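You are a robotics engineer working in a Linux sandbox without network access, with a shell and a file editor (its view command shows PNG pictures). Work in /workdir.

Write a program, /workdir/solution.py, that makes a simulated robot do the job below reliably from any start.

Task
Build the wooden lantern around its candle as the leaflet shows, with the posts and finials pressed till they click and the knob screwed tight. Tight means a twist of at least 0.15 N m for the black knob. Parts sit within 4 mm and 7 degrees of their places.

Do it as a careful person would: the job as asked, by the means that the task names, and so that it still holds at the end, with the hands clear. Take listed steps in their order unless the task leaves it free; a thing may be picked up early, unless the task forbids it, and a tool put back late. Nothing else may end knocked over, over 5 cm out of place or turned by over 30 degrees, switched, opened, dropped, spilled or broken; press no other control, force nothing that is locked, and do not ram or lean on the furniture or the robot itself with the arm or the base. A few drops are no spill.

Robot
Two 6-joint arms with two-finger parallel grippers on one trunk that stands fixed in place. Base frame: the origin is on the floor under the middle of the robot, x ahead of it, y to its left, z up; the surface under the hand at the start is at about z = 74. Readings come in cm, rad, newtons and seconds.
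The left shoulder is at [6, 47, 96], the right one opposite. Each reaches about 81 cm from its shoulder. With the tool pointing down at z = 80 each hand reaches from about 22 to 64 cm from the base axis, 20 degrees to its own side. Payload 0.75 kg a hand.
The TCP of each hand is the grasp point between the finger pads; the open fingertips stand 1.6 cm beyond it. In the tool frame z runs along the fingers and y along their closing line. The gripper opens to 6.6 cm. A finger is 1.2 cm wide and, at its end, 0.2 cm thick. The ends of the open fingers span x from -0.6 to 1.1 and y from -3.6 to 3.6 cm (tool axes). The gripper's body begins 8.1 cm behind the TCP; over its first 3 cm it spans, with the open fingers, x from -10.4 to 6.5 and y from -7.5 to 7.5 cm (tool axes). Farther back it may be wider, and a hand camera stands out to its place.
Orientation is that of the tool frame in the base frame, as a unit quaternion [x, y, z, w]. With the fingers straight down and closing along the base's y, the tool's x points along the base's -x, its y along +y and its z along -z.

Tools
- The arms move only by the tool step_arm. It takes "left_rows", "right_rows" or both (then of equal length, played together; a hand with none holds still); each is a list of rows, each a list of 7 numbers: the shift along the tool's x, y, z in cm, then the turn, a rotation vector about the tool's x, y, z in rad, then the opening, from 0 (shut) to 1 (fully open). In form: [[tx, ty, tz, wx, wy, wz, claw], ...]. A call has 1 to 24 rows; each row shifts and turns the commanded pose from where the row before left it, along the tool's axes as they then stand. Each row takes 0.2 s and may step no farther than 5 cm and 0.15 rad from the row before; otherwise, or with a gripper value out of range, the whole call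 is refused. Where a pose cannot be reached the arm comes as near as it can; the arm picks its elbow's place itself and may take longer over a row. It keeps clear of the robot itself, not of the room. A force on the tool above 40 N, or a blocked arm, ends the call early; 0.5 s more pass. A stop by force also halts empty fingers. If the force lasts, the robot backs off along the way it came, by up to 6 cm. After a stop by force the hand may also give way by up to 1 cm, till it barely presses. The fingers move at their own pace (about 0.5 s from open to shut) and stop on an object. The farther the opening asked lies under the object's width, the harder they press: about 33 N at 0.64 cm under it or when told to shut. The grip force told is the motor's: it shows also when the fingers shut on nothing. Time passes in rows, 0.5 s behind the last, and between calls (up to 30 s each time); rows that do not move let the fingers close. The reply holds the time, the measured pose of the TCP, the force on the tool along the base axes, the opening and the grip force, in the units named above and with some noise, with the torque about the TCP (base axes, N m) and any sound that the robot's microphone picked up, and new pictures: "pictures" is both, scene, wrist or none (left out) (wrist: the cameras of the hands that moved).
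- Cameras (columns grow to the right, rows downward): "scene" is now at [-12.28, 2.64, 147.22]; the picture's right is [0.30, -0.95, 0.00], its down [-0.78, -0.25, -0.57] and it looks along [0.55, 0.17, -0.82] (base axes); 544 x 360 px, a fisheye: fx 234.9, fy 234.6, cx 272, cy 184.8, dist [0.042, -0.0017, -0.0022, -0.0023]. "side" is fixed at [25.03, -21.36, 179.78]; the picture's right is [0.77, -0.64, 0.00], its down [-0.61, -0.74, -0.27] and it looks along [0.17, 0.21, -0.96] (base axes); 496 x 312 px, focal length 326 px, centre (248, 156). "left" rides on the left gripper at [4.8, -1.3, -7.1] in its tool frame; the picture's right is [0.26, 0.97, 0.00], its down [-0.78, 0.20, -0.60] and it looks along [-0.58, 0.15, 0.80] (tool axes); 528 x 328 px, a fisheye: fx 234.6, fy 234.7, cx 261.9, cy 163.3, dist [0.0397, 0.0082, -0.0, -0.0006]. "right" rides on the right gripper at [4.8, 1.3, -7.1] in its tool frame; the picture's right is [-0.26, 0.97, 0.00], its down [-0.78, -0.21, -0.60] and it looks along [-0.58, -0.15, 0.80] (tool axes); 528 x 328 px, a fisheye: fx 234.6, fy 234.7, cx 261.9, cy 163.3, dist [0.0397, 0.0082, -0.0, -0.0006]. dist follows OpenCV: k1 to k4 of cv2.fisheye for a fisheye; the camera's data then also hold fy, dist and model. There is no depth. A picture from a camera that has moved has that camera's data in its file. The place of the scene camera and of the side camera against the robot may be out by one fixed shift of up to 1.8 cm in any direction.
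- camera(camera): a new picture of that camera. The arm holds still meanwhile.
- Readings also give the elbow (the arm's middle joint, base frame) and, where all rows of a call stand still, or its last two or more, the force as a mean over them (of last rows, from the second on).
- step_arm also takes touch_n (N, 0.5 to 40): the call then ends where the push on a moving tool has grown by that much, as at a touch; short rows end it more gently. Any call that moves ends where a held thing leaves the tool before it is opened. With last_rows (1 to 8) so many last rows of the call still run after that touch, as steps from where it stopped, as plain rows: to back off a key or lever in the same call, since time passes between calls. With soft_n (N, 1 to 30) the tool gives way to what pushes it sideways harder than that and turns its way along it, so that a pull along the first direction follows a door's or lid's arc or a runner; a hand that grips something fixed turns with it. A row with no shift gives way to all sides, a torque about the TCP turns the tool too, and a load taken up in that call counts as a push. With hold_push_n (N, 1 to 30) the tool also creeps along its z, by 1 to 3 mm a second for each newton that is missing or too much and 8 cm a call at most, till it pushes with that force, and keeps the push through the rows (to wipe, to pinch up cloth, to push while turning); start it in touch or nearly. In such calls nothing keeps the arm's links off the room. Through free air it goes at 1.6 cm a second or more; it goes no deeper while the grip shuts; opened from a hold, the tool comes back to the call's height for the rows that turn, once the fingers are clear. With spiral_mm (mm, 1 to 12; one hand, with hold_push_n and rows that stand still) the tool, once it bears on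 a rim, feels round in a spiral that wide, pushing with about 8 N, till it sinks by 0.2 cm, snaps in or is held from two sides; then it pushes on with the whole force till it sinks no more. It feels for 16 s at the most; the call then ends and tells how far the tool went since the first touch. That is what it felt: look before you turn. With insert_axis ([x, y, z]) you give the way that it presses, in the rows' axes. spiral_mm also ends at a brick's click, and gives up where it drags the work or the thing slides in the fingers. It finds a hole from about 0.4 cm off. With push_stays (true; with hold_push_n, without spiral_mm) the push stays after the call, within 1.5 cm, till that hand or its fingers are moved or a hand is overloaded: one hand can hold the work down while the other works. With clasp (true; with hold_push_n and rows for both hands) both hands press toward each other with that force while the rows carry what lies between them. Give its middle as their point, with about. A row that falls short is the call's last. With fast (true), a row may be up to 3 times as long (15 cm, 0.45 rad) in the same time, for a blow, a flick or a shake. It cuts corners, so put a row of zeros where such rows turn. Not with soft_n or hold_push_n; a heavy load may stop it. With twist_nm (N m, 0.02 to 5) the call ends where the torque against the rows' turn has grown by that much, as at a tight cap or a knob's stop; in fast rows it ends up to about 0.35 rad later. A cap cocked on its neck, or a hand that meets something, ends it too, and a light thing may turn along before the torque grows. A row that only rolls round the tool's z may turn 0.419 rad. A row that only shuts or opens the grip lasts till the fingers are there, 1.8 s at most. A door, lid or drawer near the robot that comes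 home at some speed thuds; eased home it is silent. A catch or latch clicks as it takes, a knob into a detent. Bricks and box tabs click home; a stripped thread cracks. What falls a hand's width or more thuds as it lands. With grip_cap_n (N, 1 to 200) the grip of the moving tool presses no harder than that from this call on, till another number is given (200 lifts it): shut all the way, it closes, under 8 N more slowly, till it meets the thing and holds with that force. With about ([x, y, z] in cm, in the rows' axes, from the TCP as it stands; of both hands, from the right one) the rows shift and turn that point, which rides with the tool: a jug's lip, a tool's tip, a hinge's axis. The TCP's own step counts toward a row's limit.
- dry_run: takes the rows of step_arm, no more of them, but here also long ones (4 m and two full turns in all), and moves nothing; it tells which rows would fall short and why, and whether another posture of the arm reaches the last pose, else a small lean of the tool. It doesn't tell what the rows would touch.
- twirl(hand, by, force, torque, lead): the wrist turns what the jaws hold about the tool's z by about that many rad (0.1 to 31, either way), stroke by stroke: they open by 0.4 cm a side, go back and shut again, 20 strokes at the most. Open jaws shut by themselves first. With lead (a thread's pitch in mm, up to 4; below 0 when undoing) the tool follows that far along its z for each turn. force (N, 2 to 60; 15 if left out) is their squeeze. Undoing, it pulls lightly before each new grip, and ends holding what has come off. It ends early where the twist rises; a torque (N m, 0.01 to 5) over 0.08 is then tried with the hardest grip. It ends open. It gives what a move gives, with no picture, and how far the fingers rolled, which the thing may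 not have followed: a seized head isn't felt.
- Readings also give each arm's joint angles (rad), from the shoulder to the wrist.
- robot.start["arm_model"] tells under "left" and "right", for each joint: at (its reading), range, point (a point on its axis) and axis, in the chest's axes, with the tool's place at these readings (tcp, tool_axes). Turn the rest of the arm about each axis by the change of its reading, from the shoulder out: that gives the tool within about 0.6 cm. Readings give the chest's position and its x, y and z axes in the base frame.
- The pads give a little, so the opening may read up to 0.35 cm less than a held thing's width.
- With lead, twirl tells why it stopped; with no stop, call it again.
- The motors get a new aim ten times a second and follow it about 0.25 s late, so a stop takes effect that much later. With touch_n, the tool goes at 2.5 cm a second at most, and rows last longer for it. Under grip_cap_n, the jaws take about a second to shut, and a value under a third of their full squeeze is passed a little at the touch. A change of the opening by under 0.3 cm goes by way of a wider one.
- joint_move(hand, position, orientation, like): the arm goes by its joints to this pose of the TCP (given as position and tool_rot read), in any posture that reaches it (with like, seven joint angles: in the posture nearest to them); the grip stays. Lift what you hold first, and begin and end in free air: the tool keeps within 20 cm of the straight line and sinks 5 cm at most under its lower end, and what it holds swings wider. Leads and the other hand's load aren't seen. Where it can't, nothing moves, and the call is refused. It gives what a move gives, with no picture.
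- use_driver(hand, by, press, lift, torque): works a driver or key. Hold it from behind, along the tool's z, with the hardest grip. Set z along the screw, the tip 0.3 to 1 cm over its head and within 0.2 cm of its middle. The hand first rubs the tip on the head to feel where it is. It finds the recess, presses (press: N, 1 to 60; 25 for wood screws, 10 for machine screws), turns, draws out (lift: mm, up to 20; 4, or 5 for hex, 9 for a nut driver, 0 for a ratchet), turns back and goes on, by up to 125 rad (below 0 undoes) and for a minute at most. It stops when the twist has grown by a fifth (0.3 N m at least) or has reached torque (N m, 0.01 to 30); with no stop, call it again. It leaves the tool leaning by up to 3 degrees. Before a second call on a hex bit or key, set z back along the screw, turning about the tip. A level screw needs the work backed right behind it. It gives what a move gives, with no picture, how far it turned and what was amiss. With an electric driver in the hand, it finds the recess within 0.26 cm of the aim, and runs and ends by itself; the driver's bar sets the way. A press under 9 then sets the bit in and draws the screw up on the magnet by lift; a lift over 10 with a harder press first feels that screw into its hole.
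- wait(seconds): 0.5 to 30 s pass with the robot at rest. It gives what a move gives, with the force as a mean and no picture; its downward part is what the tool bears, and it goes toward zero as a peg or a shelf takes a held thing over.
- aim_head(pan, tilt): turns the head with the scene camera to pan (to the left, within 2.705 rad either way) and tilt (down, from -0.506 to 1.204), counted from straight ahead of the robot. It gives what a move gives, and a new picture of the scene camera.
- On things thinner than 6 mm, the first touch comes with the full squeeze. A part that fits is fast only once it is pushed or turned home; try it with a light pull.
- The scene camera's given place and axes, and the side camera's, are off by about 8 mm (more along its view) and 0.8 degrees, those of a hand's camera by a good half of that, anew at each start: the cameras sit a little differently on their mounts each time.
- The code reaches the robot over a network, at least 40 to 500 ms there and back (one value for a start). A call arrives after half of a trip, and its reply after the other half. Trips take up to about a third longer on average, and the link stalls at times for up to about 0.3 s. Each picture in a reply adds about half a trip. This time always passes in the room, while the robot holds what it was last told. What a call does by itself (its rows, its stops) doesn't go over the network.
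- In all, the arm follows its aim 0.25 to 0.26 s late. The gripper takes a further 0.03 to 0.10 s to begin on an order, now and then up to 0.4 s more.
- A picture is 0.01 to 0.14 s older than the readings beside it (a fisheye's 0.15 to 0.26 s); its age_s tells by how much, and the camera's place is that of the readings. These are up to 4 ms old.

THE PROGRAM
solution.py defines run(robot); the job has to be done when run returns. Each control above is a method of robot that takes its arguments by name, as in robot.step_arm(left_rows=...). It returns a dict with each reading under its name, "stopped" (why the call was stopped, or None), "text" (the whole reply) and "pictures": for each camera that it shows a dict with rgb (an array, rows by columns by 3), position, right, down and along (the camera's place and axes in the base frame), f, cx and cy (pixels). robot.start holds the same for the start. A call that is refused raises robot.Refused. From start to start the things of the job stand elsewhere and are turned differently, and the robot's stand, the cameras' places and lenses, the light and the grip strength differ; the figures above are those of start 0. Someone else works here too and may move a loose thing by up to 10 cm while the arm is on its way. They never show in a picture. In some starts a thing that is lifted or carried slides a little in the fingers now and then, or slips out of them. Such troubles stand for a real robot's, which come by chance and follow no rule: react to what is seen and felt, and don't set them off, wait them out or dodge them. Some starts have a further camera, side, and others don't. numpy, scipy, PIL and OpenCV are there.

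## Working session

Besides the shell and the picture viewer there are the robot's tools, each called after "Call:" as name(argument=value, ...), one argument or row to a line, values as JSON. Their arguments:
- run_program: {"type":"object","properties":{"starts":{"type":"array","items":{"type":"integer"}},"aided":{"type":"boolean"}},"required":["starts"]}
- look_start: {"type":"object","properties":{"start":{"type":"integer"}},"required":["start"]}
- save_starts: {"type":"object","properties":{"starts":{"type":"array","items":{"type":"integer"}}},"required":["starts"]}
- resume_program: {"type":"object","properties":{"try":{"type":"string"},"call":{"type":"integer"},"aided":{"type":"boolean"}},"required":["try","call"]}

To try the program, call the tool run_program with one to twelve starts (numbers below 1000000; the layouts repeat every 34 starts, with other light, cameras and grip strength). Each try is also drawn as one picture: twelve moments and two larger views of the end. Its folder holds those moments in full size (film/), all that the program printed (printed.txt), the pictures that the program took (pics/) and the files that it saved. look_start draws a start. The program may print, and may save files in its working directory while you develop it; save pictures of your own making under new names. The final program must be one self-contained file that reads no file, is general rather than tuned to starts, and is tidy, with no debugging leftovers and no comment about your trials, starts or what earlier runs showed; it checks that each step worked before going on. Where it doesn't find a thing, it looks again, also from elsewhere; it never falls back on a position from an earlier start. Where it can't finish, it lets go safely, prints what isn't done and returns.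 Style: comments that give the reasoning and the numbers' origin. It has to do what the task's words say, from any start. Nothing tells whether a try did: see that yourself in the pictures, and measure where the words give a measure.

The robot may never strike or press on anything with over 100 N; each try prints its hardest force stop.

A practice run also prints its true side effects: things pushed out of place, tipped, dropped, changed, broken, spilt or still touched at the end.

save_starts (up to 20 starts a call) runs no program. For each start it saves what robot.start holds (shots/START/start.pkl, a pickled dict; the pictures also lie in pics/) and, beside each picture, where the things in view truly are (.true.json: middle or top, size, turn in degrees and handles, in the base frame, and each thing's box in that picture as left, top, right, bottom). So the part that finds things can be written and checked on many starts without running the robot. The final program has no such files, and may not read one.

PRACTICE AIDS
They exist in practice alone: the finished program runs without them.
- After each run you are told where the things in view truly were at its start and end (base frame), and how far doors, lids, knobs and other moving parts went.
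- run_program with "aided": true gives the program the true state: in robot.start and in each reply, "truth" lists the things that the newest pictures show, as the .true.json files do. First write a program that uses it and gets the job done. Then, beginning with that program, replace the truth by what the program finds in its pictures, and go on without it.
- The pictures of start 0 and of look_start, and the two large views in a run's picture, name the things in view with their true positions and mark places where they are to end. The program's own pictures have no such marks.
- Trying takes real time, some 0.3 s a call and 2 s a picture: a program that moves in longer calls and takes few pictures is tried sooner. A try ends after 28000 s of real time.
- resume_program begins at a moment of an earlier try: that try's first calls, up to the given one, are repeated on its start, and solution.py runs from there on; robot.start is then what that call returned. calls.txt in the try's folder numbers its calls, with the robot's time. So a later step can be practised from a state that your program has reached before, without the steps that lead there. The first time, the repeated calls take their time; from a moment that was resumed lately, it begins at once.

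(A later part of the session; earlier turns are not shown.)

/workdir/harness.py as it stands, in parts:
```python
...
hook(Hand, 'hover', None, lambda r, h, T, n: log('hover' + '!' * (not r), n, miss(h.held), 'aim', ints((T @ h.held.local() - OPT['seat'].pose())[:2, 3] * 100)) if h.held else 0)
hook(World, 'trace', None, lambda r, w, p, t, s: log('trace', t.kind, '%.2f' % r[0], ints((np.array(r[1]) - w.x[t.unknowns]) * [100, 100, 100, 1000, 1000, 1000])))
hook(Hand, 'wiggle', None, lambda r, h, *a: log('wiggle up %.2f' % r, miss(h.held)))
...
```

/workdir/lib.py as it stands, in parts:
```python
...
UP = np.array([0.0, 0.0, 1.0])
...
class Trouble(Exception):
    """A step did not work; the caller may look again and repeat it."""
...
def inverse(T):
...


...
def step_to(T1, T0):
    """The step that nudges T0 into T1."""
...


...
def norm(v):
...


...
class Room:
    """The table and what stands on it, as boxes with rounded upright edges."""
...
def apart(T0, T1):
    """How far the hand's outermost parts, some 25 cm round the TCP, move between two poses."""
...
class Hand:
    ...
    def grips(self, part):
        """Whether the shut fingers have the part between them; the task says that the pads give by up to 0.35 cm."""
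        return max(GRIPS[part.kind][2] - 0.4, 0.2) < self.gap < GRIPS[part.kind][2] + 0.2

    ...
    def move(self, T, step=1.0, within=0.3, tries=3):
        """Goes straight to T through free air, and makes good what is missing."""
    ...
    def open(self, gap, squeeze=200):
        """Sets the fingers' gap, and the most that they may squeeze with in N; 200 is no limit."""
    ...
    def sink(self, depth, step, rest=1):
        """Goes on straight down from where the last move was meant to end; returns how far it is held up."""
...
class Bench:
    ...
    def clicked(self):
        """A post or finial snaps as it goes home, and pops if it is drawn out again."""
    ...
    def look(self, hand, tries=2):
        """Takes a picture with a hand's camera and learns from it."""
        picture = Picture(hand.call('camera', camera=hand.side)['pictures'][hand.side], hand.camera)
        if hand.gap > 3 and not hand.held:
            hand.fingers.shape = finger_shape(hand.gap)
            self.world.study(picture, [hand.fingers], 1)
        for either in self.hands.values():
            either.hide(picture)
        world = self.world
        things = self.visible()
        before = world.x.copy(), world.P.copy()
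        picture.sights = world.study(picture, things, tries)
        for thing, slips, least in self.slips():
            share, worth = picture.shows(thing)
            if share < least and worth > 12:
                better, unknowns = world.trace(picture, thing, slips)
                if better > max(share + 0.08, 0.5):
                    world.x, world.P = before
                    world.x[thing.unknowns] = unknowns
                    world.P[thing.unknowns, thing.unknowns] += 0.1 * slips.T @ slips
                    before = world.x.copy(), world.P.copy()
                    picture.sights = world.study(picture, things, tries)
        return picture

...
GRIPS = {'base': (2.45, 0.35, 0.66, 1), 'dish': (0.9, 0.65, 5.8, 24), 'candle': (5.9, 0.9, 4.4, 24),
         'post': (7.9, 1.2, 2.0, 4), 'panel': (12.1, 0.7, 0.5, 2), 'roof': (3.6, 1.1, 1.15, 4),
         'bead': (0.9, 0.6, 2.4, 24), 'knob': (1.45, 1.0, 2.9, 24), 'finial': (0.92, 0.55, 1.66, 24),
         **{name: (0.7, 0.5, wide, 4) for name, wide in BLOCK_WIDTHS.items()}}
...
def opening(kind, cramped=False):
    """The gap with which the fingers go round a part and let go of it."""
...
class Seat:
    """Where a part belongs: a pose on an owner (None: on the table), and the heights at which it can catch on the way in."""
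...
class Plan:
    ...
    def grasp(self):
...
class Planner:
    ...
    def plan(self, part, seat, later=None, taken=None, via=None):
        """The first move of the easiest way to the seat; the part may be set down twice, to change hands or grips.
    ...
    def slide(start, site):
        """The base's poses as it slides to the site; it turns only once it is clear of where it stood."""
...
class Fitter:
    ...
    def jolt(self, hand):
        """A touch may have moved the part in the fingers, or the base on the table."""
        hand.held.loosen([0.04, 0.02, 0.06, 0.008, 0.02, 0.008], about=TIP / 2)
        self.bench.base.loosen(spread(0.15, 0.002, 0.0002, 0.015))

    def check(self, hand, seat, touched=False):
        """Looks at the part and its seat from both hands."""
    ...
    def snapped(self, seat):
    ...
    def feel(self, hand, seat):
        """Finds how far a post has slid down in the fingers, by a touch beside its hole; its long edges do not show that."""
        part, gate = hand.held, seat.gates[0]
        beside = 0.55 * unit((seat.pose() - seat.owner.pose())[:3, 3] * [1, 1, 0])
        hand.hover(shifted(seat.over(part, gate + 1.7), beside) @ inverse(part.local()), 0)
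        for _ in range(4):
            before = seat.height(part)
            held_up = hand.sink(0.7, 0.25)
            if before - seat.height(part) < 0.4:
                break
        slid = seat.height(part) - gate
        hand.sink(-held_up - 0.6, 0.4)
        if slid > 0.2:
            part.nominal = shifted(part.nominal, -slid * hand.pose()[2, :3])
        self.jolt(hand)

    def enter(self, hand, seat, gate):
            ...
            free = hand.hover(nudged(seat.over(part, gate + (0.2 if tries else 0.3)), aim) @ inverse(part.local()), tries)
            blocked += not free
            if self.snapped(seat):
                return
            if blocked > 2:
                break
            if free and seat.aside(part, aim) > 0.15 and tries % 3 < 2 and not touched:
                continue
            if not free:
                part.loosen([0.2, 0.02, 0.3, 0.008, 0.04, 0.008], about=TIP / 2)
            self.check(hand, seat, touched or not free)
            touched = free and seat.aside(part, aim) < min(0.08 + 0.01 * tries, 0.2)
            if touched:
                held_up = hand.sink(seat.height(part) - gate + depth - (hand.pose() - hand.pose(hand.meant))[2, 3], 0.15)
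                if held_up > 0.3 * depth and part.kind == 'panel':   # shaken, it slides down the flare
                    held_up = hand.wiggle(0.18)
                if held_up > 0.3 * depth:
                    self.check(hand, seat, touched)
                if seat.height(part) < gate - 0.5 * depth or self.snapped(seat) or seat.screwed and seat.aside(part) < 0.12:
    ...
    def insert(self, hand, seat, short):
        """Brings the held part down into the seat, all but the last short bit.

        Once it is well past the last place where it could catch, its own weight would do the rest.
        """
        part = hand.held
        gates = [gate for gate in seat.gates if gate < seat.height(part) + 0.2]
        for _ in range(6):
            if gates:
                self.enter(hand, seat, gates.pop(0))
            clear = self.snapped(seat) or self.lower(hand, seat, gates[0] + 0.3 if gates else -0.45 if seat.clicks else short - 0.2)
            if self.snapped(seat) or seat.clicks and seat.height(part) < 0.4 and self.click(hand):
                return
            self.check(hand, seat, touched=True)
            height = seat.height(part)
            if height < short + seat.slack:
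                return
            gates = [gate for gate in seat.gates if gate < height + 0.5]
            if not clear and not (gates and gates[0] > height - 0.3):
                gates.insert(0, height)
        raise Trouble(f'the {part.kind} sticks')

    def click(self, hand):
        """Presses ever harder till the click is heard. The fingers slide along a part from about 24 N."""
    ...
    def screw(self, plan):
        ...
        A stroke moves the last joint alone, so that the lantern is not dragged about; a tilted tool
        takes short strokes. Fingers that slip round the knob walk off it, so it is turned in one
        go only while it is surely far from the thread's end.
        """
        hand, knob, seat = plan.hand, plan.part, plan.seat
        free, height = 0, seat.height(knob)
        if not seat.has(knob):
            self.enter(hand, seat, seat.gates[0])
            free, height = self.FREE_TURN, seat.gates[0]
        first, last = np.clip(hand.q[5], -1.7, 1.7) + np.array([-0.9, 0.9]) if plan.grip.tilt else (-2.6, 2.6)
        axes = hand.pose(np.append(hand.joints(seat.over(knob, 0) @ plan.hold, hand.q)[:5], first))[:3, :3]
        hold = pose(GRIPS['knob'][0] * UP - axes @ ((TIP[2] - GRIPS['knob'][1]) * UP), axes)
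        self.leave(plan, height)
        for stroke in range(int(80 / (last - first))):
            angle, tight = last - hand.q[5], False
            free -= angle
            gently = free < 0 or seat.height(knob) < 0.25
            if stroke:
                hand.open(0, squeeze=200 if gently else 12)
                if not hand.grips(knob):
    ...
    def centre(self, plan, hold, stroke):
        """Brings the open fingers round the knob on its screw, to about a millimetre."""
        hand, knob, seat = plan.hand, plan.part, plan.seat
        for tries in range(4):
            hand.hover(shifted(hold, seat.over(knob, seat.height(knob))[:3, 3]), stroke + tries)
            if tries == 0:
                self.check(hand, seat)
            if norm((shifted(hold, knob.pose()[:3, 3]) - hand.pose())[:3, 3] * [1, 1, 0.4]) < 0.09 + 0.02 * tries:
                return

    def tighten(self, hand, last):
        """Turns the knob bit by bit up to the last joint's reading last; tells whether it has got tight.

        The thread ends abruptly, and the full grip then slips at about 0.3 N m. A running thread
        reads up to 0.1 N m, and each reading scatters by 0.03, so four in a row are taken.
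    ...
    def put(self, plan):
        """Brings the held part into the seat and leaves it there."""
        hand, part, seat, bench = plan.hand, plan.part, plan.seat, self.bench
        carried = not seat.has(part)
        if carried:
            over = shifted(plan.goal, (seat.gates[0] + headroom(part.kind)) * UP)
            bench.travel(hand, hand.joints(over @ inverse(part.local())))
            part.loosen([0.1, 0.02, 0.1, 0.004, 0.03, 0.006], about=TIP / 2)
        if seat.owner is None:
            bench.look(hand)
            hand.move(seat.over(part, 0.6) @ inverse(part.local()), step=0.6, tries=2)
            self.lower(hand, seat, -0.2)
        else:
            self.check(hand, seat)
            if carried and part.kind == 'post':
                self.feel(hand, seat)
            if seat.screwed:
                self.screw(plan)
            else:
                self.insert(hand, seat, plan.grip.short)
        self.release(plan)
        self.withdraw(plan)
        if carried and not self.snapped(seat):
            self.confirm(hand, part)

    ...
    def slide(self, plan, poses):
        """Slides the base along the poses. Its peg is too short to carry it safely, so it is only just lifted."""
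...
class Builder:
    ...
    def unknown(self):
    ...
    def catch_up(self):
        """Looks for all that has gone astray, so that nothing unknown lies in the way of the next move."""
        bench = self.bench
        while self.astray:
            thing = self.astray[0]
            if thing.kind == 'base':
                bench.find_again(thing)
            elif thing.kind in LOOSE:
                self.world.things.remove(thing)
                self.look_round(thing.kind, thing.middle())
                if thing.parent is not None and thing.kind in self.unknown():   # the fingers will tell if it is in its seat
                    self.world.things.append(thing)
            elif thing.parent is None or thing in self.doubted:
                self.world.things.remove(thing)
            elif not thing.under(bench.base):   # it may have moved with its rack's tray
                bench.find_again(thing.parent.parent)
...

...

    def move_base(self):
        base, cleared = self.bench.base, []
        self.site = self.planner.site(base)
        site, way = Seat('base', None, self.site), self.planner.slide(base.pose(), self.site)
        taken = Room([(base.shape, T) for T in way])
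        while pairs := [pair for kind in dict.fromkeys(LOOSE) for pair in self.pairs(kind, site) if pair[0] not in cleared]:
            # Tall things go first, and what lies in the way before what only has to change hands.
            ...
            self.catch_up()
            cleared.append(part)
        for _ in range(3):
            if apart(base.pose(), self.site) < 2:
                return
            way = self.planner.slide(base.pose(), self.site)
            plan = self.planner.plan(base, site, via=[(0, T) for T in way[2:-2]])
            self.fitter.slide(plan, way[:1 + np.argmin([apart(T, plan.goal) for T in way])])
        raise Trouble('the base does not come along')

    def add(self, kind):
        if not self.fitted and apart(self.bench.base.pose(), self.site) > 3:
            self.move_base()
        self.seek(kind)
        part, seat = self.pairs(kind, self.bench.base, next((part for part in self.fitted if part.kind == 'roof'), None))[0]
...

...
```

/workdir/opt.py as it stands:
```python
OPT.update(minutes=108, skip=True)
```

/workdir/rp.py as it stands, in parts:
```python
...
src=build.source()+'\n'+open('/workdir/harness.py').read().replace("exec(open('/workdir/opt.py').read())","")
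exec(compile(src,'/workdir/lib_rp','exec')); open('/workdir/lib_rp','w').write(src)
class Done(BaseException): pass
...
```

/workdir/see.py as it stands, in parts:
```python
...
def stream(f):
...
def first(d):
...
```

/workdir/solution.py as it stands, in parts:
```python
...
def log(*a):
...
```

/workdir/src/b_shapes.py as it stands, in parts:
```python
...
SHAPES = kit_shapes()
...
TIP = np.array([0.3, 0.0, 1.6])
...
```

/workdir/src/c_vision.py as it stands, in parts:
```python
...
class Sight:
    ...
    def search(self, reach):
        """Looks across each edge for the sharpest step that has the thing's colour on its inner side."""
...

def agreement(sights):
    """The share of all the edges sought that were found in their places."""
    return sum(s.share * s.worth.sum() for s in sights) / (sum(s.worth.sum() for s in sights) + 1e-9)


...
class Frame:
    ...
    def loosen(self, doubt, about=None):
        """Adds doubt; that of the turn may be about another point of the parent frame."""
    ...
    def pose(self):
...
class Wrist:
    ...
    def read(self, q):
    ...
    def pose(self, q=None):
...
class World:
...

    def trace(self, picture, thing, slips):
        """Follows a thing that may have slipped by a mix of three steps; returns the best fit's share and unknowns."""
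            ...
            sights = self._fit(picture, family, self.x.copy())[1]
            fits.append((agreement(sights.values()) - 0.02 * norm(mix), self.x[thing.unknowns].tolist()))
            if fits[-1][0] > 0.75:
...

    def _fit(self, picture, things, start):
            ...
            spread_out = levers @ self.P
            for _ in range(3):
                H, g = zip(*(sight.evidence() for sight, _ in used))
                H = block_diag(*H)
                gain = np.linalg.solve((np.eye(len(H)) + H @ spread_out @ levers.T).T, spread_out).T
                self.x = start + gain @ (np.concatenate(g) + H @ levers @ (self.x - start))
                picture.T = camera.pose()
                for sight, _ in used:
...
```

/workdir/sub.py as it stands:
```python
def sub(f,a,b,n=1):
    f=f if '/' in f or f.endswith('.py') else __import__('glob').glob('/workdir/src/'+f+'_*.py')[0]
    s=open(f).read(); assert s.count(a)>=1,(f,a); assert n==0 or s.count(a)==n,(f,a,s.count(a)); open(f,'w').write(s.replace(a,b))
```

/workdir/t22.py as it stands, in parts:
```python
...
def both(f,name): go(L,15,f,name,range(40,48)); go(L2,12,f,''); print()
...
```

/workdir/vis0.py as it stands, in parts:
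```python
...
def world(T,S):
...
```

```bash
cd /workdir; export OMP_NUM_THREADS=1 OPENBLAS_NUM_THREADS=1; cat > e1.py <<'EOF'
from sub import sub
sub('i','''        for _ in range(3):
            hand.move(plan.grasp(), step=0.8, tries=1)
            self.bench.look(hand)
            if (abs(step_to(inverse(plan.grasp()) @ hand.pose(), pose())[:3]) < [0.15, 0.15, 0.12]).all():
                return
''','''        for tries in range(4):
            hand.move(plan.grasp(), step=0.8, tries=1)
            self.bench.look(hand)
            miss = (inverse(plan.grasp()) @ hand.pose())[:3, 3]
            if (abs(miss) < [0.15, 0.15, 0.12]).all() or tries > 1 and miss[2] > -0.3 * tries:
                return
            if miss[2] < -0.7:   # a finger has landed on something beside the part
                hand.move(plan.grasp() @ pose((miss[2] - 0.7) * UP), tries=1)
                hand.open(opening(part.kind, cramped=True))
        raise Trouble(f'the fingers do not get round the {part.kind}')
''')
sub('i','''        hand.held.loosen([0.04, 0.02, 0.06, 0.008, 0.02, 0.008], about=TIP / 2)
''','''        along = 0.02 if hand.held.kind == 'post' else 0.06   # a post's height is felt, and pictures would only blur it
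        hand.held.loosen([0.04, 0.02, along, 0.008, 0.02, 0.008], about=TIP / 2)
''')
sub('i','''        """Finds how far a post has slid down in the fingers, by a touch beside its hole; its long edges do not show that."""
''','''        """Finds how far a post has slid in the fingers, by a touch beside its hole; its long edges do not show that.

        Friction alone can hold the arm up by 0.5 cm, so a touch that comes early must be a firm one.
        """
''')
sub('i','''        for _ in range(4):
            before = seat.height(part)
            held_up = hand.sink(0.7, 0.25)
            if before - seat.height(part) < 0.4:
                break
        slid = seat.height(part) - gate
        hand.sink(-held_up - 0.6, 0.4)
        if slid > 0.2:
''','''        for _ in range(5):
            held_up = hand.sink(0.7, 0.25)
            if held_up > (0.3 if seat.height(part) < gate + 0.4 else 0.8):
                break
        slid = seat.height(part) - gate - 0.1   # by that much the hand trails when it touches
        hand.sink(-held_up - 0.6, 0.4)
        if abs(slid) > 0.25:
''')
sub('i','''            if not free:
                part.loosen([0.2, 0.02, 0.3, 0.008, 0.04, 0.008], about=TIP / 2)
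''','''            if not free and part.kind == 'post':
                self.feel(hand, seat)
            elif not free:
                part.loosen([0.2, 0.02, 0.3, 0.008, 0.04, 0.008], about=TIP / 2)
''')
sub('i','''            if self.snapped(seat) or seat.clicks and seat.height(part) < 0.4 and self.click(hand):
                return
            self.check(hand, seat, touched=True)
            height = seat.height(part)
            if height < short + seat.slack:
                return
''','''            pressed = seat.clicks and seat.height(part) < seat.slack
            if self.snapped(seat) or pressed and self.click(hand):
                return
            self.check(hand, seat, touched=True)
            height = seat.height(part)
            if height < short + seat.slack and pressed == seat.clicks:
                return
''')
sub('i','''            free, height = self.FREE_TURN, seat.gates[0]
''','''            free, height = self.FREE_TURN, seat.gates[0]
            while seat.height(knob) > height + 0.02 and hand.sink(0.25, 0.25) < 0.8:
                pass   # friction alone can hold the arm up, and the thread only takes a knob that rests on it
''')
sub('i','''                self.insert(hand, seat, plan.grip.short)
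''','''                self.insert(hand, seat, plan.grip.short)
            if carried and part.kind == 'post' and seat.clicks and not bench.clicked():
                raise Trouble('the post stays silent, and would fall if it stood beside its hole')
''')
sub('i','''                if thing.parent is not None and thing.kind in self.unknown():   # the fingers will tell if it is in its seat
                    self.world.things.append(thing)
''','''                if thing.parent is not None and thing not in self.doubted and thing.kind in self.unknown():
                    self.world.things.append(thing)   # the fingers will tell if it is in its seat
''')
sub('i','''    def move_base(self):
        base, cleared = self.bench.base, []
        self.site = self.planner.site(base)
        site, way = Seat('base', None, self.site), self.planner.slide(base.pose(), self.site)
        taken = Room([(base.shape, T) for T in way])
        while pairs''','''    def clear(self, way):
        """Makes the end of the base's way the site, and room for both."""
        self.site = way[-1]
        site, taken, cleared = Seat('base', None, self.site), Room([(SHAPES['base'], T) for T in way]), []
        while pairs''')
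sub('i','''            cleared.append(part)
        for _ in range(3):
''','''            cleared.append(part)

    def move_base(self):
        base = self.bench.base
        self.clear(self.planner.slide(base.pose(), self.planner.site(base)))
        for _ in range(3):
''')
sub('i',"plan = self.planner.plan(base, site, via=","plan = self.planner.plan(base, Seat('base', None, self.site), via=")
sub('i','''        if not self.fitted and apart(self.bench.base.pose(), self.site) > 3:
            self.move_base()
''','''        if apart(self.bench.base.pose(), self.site) > 3:   # its peg serves as a handle only till the dish covers it
            self.clear([self.bench.base.pose()]) if self.fitted else self.move_base()
''')
sub('f',"max(GRIPS[part.kind][2] - 0.4, 0.2) <","max(GRIPS[part.kind][2] - 0.5, 0.2) <")
sub('c','''def agreement(sights):
    """The share of all the edges sought that were found in their places."""
    return sum(s.share * s.worth.sum() for s in sights) / (sum(s.worth.sum() for s in sights) + 1e-9)''','''def agreement(sights, least=1e-9):
    """The share of all the edges sought, or of the least that were due, that were found in their places."""
    return sum(s.share * s.worth.sum() for s in sights) / max(sum(s.worth.sum() for s in sights), least)''')
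sub('c',"def trace(self, picture, thing, slips):","def trace(self, picture, thing, slips, least=1e-9):")
sub('c',"fits.append((agreement(sights.values()) - 0.02 * norm(mix)","fits.append((agreement(sights.values(), least) - 0.02 * norm(mix)")
sub('g','''world.trace(picture, thing, slips)
                if better > max(share + 0.08, 0.5):''','''world.trace(picture, thing, slips, 0.85 * worth)   # hiding edges must not pay
                if better > max(share + 0.1, 0.5):''')
EOF
python e1.py; sed -i "s/lambda r, w, p, t, s: log('trace'/lambda r, w, p, t, s, *a: log('trace'/" harness.py; grep -n "def apart" -A4 src/*.py; cat build.py; diff /tmp/src_run026/c_vision.py src/c_vision.py | head -30
```

```text
src/e_room.py:56:def apart(T0, T1):
src/e_room.py-57-    """How far the hand's outermost parts, some 25 cm round the TCP, move between two poses."""
src/e_room.py-58-    step = step_to(T1, T0)
src/e_room.py-59-    return np.hypot(norm(step[:3]), 25 * norm(step[3:]))
src/e_room.py-60-
import glob,sys
def source(upto='z'):
    return ''.join(open(f).read() for f in sorted(glob.glob(__import__('os').environ.get('SRC','/workdir/src')+'/*.py')) if f.split('/')[-1][0]<=upto)
if __name__=='__main__':
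    s=source()
    open('/workdir/lib.py','w').write(s)
    for f in sys.argv[1:]: s+='\n\n'+open(f).read().replace("exec(open('/workdir/opt.py').read())",open('/workdir/opt.py').read())
    open('/workdir/solution.py','w').write(s)
102,107c102,109
<         keep &= norm(cross(edges[:, 3:6], unit(own_eye - edges[:, :3]))) > 0.15   # not seen end on
<         if thing.kind != 'fingers':   # very near, the error of the camera's place is too large
<             keep &= norm(points - eye) > 7
<         view = own_eye - edges[:, :3]
<         rim = ((view * edges[:, 6:9]).sum(1) > 0) != ((view * edges[:, 9:12]).sum(1) > 0)
<         keep &= rim | (thing.kind != 'finial')   # black on black shows no edge
---
>         view = unit(own_eye - edges[:, :3])
>         facing = np.minimum((view * edges[:, 6:9]).sum(1), (view * edges[:, 9:12]).sum(1))
>         rim = facing <= 0
>         keep &= norm(cross(edges[:, 3:6], view)) > 0.15   # not seen end on
>         if thing.kind != 'fingers':
>             keep &= norm(points - eye) > 7   # very near, the error of the camera's place is too large
>             # The edges of a face that is only grazed run into the outline, and black on black shows none.
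>             keep &= rim | (facing > 0.2) & (thing.kind != 'finial')
202,204c204,206
< def agreement(sights):
<     """The share of all the edges sought that were found in their places."""
<     return sum(s.share * s.worth.sum() for s in sights) / (sum(s.worth.sum() for s in sights) + 1e-9)
---
> def agreement(sights, least=1e-9):
>     """The share of all the edges sought, or of the least that were due, that were found in their places."""
>     return sum(s.share * s.worth.sum() for s in sights) / max(sum(s.worth.sum() for s in sights), least)
383c385
<     def trace(self, picture, thing, slips):
---
>     def trace(self, picture, thing, slips, least=1e-9):
394c396
<             fits.append((agreement(sights.values()) - 0.02 * norm(mix), self.x[thing.unknowns].tolist()))
```

```bash
cd /workdir; export OMP_NUM_THREADS=1 OPENBLAS_NUM_THREADS=1; python - <<'EOF'
from sub import sub
sub('i','''        if apart(self.bench.base.pose(), self.site) > 3:   # its peg serves as a handle only till the dish covers it
            self.clear([self.bench.base.pose()]) if self.fitted else self.move_base()
''','''        if not self.fitted and apart(self.bench.base.pose(), self.site) > 3:
            self.move_base()
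        elif norm((self.bench.base.pose() - self.site)[:3, 3]) > 2:   # with its peg covered, it stays where it has got to
            self.clear([self.bench.base.pose()])
''')
EOF
sed -i 's#/workdir/lib_rp#/workdir/lib_rp#' rp.py
f(){ for k in panel roof "large block" dish candle bead; do n="126 127 128 131 132 133 143 147"; [ "$k" = panel ] && n="126 128 131 132 143"; echo -n "$k: "; python ev.py $1 "$k" $n 2>&1 | tail -1; done; }
(SRC=/tmp/src_run026 f o > /tmp/ev_o.txt 2>&1 &  f - > /tmp/ev_n.txt 2>&1; wait); paste -d'\n' /tmp/ev_o.txt /tmp/ev_n.txt | sed 's/0\././g'
```

```text
panel: o 20 share own .75 (p10 .00) other .92 (p10 .76) jump p50 .039 p90 .197 err p50 [.05 .04 .05] p90 [.1  .11 .14] p98 [.19 .13 .56] entered 20 .064 traces 4
panel: - 20 share own .77 (p10 .00) other .94 (p10 .81) jump p50 .033 p90 .215 err p50 [.05 .04 .04] p90 [.1 .1 .1] p98 [.19 .13 .45] entered 20 .068 traces 5
roof: o 8 share own .82 (p10 .76) other .89 (p10 .84) jump p50 .006 p90 .053 err p50 [.04 .03 .02] p90 [.1  .08 .06] p98 [.11 .11 .09] entered 7 .051 traces 2
roof: - 8 share own .85 (p10 .79) other .90 (p10 .86) jump p50 .006 p90 .054 err p50 [.03 .04 .02] p90 [.11 .09 .06] p98 [.14 .12 .07] entered 7 .061 traces 2
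large block: o 8 share own .87 (p10 .73) other .72 (p10 .62) jump p50 .008 p90 .067 err p50 [.03 .02 .03] p90 [.07 .09 .07] p98 [.11 .1  .12] entered 8 .061 traces 4
large block: - 8 share own .90 (p10 .80) other .70 (p10 .62) jump p50 .009 p90 .093 err p50 [.03 .02 .03] p90 [.08 .07 .08] p98 [.12 .09 .12] entered 8 .061 traces 6
dish: o 8 share own .87 (p10 .78) other .80 (p10 .69) jump p50 .008 p90 .056 err p50 [.03 .03 .03] p90 [.08 .07 .08] p98 [.1  .09 .12] entered 8 .076 traces 3
dish: - 8 share own .88 (p10 .81) other .79 (p10 .66) jump p50 .007 p90 .031 err p50 [.03 .03 .04] p90 [.08 .07 .07] p98 [.11 .09 .12] entered 8 .076 traces 2
candle: o 8 share own .89 (p10 .79) other .92 (p10 .87) jump p50 .019 p90 .099 err p50 [.04 .04 .03] p90 [.08 .09 .16] p98 [.1  .11 .24] entered 7 .071 traces 0
candle: - 8 share own .90 (p10 .79) other .93 (p10 .88) jump p50 .018 p90 .091 err p50 [.04 .03 .04] p90 [.08 .1  .16] p98 [.1  .12 .21] entered 7 .070 traces 0
bead: o 8 share own .90 (p10 .84) other .69 (p10 .60) jump p50 .011 p90 .090 err p50 [.04 .04 .03] p90 [.11 .08 .07] p98 [.11 .09 .09] entered 7 .067 traces 5
bead: - 8 share own .91 (p10 .83) other .69 (p10 .58) jump p50 .013 p90 .082 err p50 [.04 .05 .03] p90 [.1  .09 .07] p98 [.12 .12 .21] entered 7 .068 traces 6
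```

```bash
cd /workdir; export OMP_NUM_THREADS=1 OPENBLAS_NUM_THREADS=1; cat > u86.py <<'EOF'
import glob,re
from see import stream,first
n=0; pl=0
for d in sorted(glob.glob('runs/0[12][0-9]_start*')):
    try: L=open(d+'/log.txt').read().split('\n')
    except: continue
    n+=1; R=None; plan=''
    for k,l in enumerate(L):
        if ' plan ' in l: plan=l; pl+=1
        if ' shut ' in l: sh=l
        if '!' in l and 'left the tool' in l:
            R=R or stream(d+'/log.pkl'); n0=first(d); c=int(l[1:].split()[0]); s=int(sh[1:].split()[0]); side='left' if '(left' in l else 'right'
            tr=[x for x in L[k:k+3] if ' X ' in x]
            print(d[5:].replace('_start',':'),c,'+%d'%(c-s),re.search(r'plan (.*?) (left|right)',plan)[1],R[s-n0][2][side+'_position'],R[c-n0][2][side+'_position'],re.findall('heard: [a-z, ]*',l),' '.join(tr[0].split('<')[-1].split()[-5:-2]) if tr else '')
print(n,pl)
EOF
python u86.py
```

```text
011:39 67 +3 base [54.99, 1.84, 77.6] [44.23, 1.29, 83.36] [] 
021:51 53 +3 large block [42.84, -16.49, 76.39] [42.73, -16.32, 85.96] [] transfer put travel
021:52 68 +1 large block [65.6, -31.72, 75.59] [65.61, -31.74, 78.1] [] add transfer lift
022:68 963 +3 knob [32.21, 2.4, 97.8] [33.79, 3.46, 97.99] [] put screw roll
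022:76 896 +2 knob [30.32, 4.44, 97.69] [31.17, 5.23, 97.03] [] put screw roll
022:76 915 +2 knob [31.01, 4.73, 97.54] [31.62, 5.24, 97.8] [] put screw roll
022:77 877 +3 knob [40.58, 10.08, 97.94] [41.03, 10.35, 97.36] [] put screw roll
022:77 896 +2 knob [40.8, 10.02, 98.01] [42.34, 11.34, 98.39] [] put screw roll
022:78 915 +3 knob [38.16, 4.99, 97.87] [39.05, 5.38, 98.15] [] put screw roll
023:87 572 +3 roof [50.58, -28.99, 80.08] [50.34, -18.71, 97.56] [] transfer put travel
025:100 373 +9 finial [34.63, -51.14, 75.99] [35.42, -50.91, 77.29] [] is now the
026:124 816 +13 medium block [34.43, 21.92, 76.16] [33.43, 22.39, 79.88] ['heard: thud'] put_back put travel
026:132 492 +3 roof [41.66, -30.36, 78.59] [42.68, -28.14, 86.31] [] transfer put travel
026:132 976 +8 finial [33.1, -52.91, 76.29] [24.21, -2.97, 94.24] ['heard: snap'] put insert enter
107 1139
```

```bash
cd /workdir; export OMP_NUM_THREADS=1 OPENBLAS_NUM_THREADS=1; echo "OPT.update(minutes=88, skip=False)" > opt.py; python build.py harness.py; python -m pyflakes solution.py 2>&1 | head; (timeout 400 python fake.py 3 2>&1 | tail -8) ; cp -r src /tmp/src_run027; cp solution.py /tmp/solution_027.py
```

```text
python3.13: No module named pyflakes
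  File "lib_fake", line 2492, in look_round
  File "lib_fake", line 1662, in search
  File "lib_fake", line 2652, in new
  File "lib_fake", line 1054, in find
  File "lib_fake", line 978, in guesses
  File "lib_fake", line 931, in from_above
AttributeError: 'types.SimpleNamespace' object has no attribute 'free'
3 FAILED ['large block'] AttributeError("'types.SimpleNamespace' object has no attribute 'free'") site [34.  3.] t 675 cpu 73 pics 125 moves 14 hard: kno:l:6.4 fin:l:6.7
```

```bash
cd /workdir; export OMP_NUM_THREADS=1 OPENBLAS_NUM_THREADS=1; cat fake.py | cut -c1-220
```

```text
# kinematic dry run of the job logic on recorded layouts (no vision, no physics)
import build,sys,time,pickle,os,glob,traceback,types
src=build.source()+'\n'+open('harness.py').read().replace("exec(open('/workdir/opt.py').read())","")
exec(compile(src,'lib_fake','exec')); open('lib_fake','w').write(src)
class Fake:
    class Refused(Exception): pass
    def __init__(s):
        s.start=pickle.load(open('/workdir/shots/0/start.pkl','rb')); s.t=0
        s.q={h:np.array(s.start[h+'_joint angles'])[READINGS]*SIGNS[h] for h in HANDS}; s.g={h:6.6 for h in HANDS}; s.rows=0
    def reply(s):
        r=dict(stopped=None,text='heard: snap',time=s.t,pictures={})
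        for h in HANDS:
            r[h+'_joint angles']=np.insert(s.q[h]*SIGNS[h],2,0); r[h+'_finger_gap']=s.g[h]; r[h+'_ft_force']=[0,0,0]; r[h+'_torque']=[0,0,.3*(s.g[h]<3)]
            T=linkage(h,s.q[h])[0]; r[h+'_position']=T[:3,3]; r[h+'_tool_rot']=Rotation.from_matrix(T[:3,:3]).as_quat()
        return r
    def camera(s,**k): return s.reply()
    def joint_move(s,**k): return s.reply()
    def wait(s,**k): return s.reply()
    def twirl(s,**k): s.g[k['hand']]=4; h=k['hand']; s.q[h]=joints_for(h,shifted(linkage(h,s.q[h])[0],-.3*UP)); return {**s.reply(),'text':'twist'}
    def step_arm(s,**k):
        for h in HANDS:
            for row in k.get(h+'_rows',[]):
                assert norm(row[:3])<=5 and norm(row[3:6])<=.15,row
                T=linkage(h,s.q[h])[0]@pose(row[:3],turn(row[3:6])); s.q[h]=joints_for(h,T); s.g[h]=row[6]*6.6 or GRIPS[OPT['focus'].kind][2]; s.t+=.2
        s.t+=.7; return s.reply()
Hand.SAG=Hand.SAG*0; Hand.PLAY=Hand.PLAY*0; Hand.STIFFNESS=Hand.STIFFNESS*1e5
class AnySight(dict):
    def __missing__(s,k): return types.SimpleNamespace(share=1.,worth=np.ones(30),count=30)
def nolook(b,h,*a,**k): NPIC[0]+=1; return types.SimpleNamespace(sights=AnySight(),T=h.camera.pose(),shows=lambda t:(1.,50.))
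Bench.look=nolook; Finder.tumbled=lambda *a: False
def layout(n):
    return pickle.load(open(f'/workdir/layouts/{n}.pkl','rb'))
def fake(n,verbose=False,patch=None):
    os.chdir('/tmp'); LOGF[:]=[open(f'/tmp/fake{n}.txt','w')]; PX[:]=[Proxy(Fake())]; B[:]=[]; B.append(Builder(PX[0])); b=B[0]; things,front=layout(n); made=[]; NPIC[0]=0
    for kind,T,par in things: made.append(b.world.add(kind,T,np.zeros(6),None if par is None else made[par]))
    b.bench.finder.front=front; b.todo.pop(0); t0=time.process_time()
    for h in b.bench.hands.values(): b.bench.park(h)
    if os.environ.get('OPT'): exec(open('/workdir/opt.py').read(),globals()); OPT['patch'](b,n+34); b.todo.remove('survey')
    try: b.build(); res='ok' if not b.todo else 'NOT DONE '+b.todo[0]
    except Exception as e: res='FAILED %s %r'%(b.todo[:1],e); log(traceback.format_exc()); verbose and traceback.print_exc()
    txt=open(f'/tmp/fake{n}.txt').read().split('\n'); P=[l.split() for l in txt if ' plan ' in l]
    print(n,res,'site',None if b.site is None else b.site[:2,3],'t %.0f cpu %.0f pics %d'%(PX[0].t,time.process_time()-t0,NPIC[0]),'moves',len(P),'hard:',' '.join('%s:%s:%s'%(p[3][:3],p[p.index('cost')-1][0],p[p.index('c
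def checkpoint(*a): pass
Pk=lambda f:types.SimpleNamespace(dump=lambda b:None)
if __name__=='__main__':
    for n in sys.argv[1:]: fake(int(n),len(sys.argv)==2)
```

```bash
cd /workdir; tail -60 /tmp/fake3.txt | grep -v "^ " | sed 's/  */ /g' | cut -c1-170 | tail -22
```

```text
[269 644s] ! step_arm ['heard: snap']
[270 645s] ! step_arm ['heard: snap']
[270 645s] shut 1.15 200
[271 648s] ! step_arm ['heard: snap']
[272 653s] ! step_arm ['heard: snap']
[273 658s] ! step_arm ['heard: snap']
[274 661s] ! step_arm ['heard: snap']
[274 661s] hover 0 miss 1,-1,118/0,0,0 aim 0,0
[275 663s] ! step_arm ['heard: snap']
[275 663s] sink 0.65 up 0.00 miss 0,0,53/0,0,0
[276 664s] ! step_arm ['heard: snap']
[276 664s] sink 0.70 up 0.00 miss 0,0,-17/0,0,0
[277 665s] ! step_arm ['heard: snap']
[277 665s] sink 0.03 up 0.04 miss 2,1,-16/1,-1,0
[278 666s] ! step_arm ['heard: snap']
[279 669s] ! step_arm ['heard: snap']
[280 670s] ! step_arm ['heard: snap']
[280 670s] left roof miss 0,0,0/0,0,0
[281 675s] ! step_arm ['heard: snap']
[281 675s] Traceback (most recent call last):
AttributeError: 'types.SimpleNamespace' object has no attribute 'free'
```

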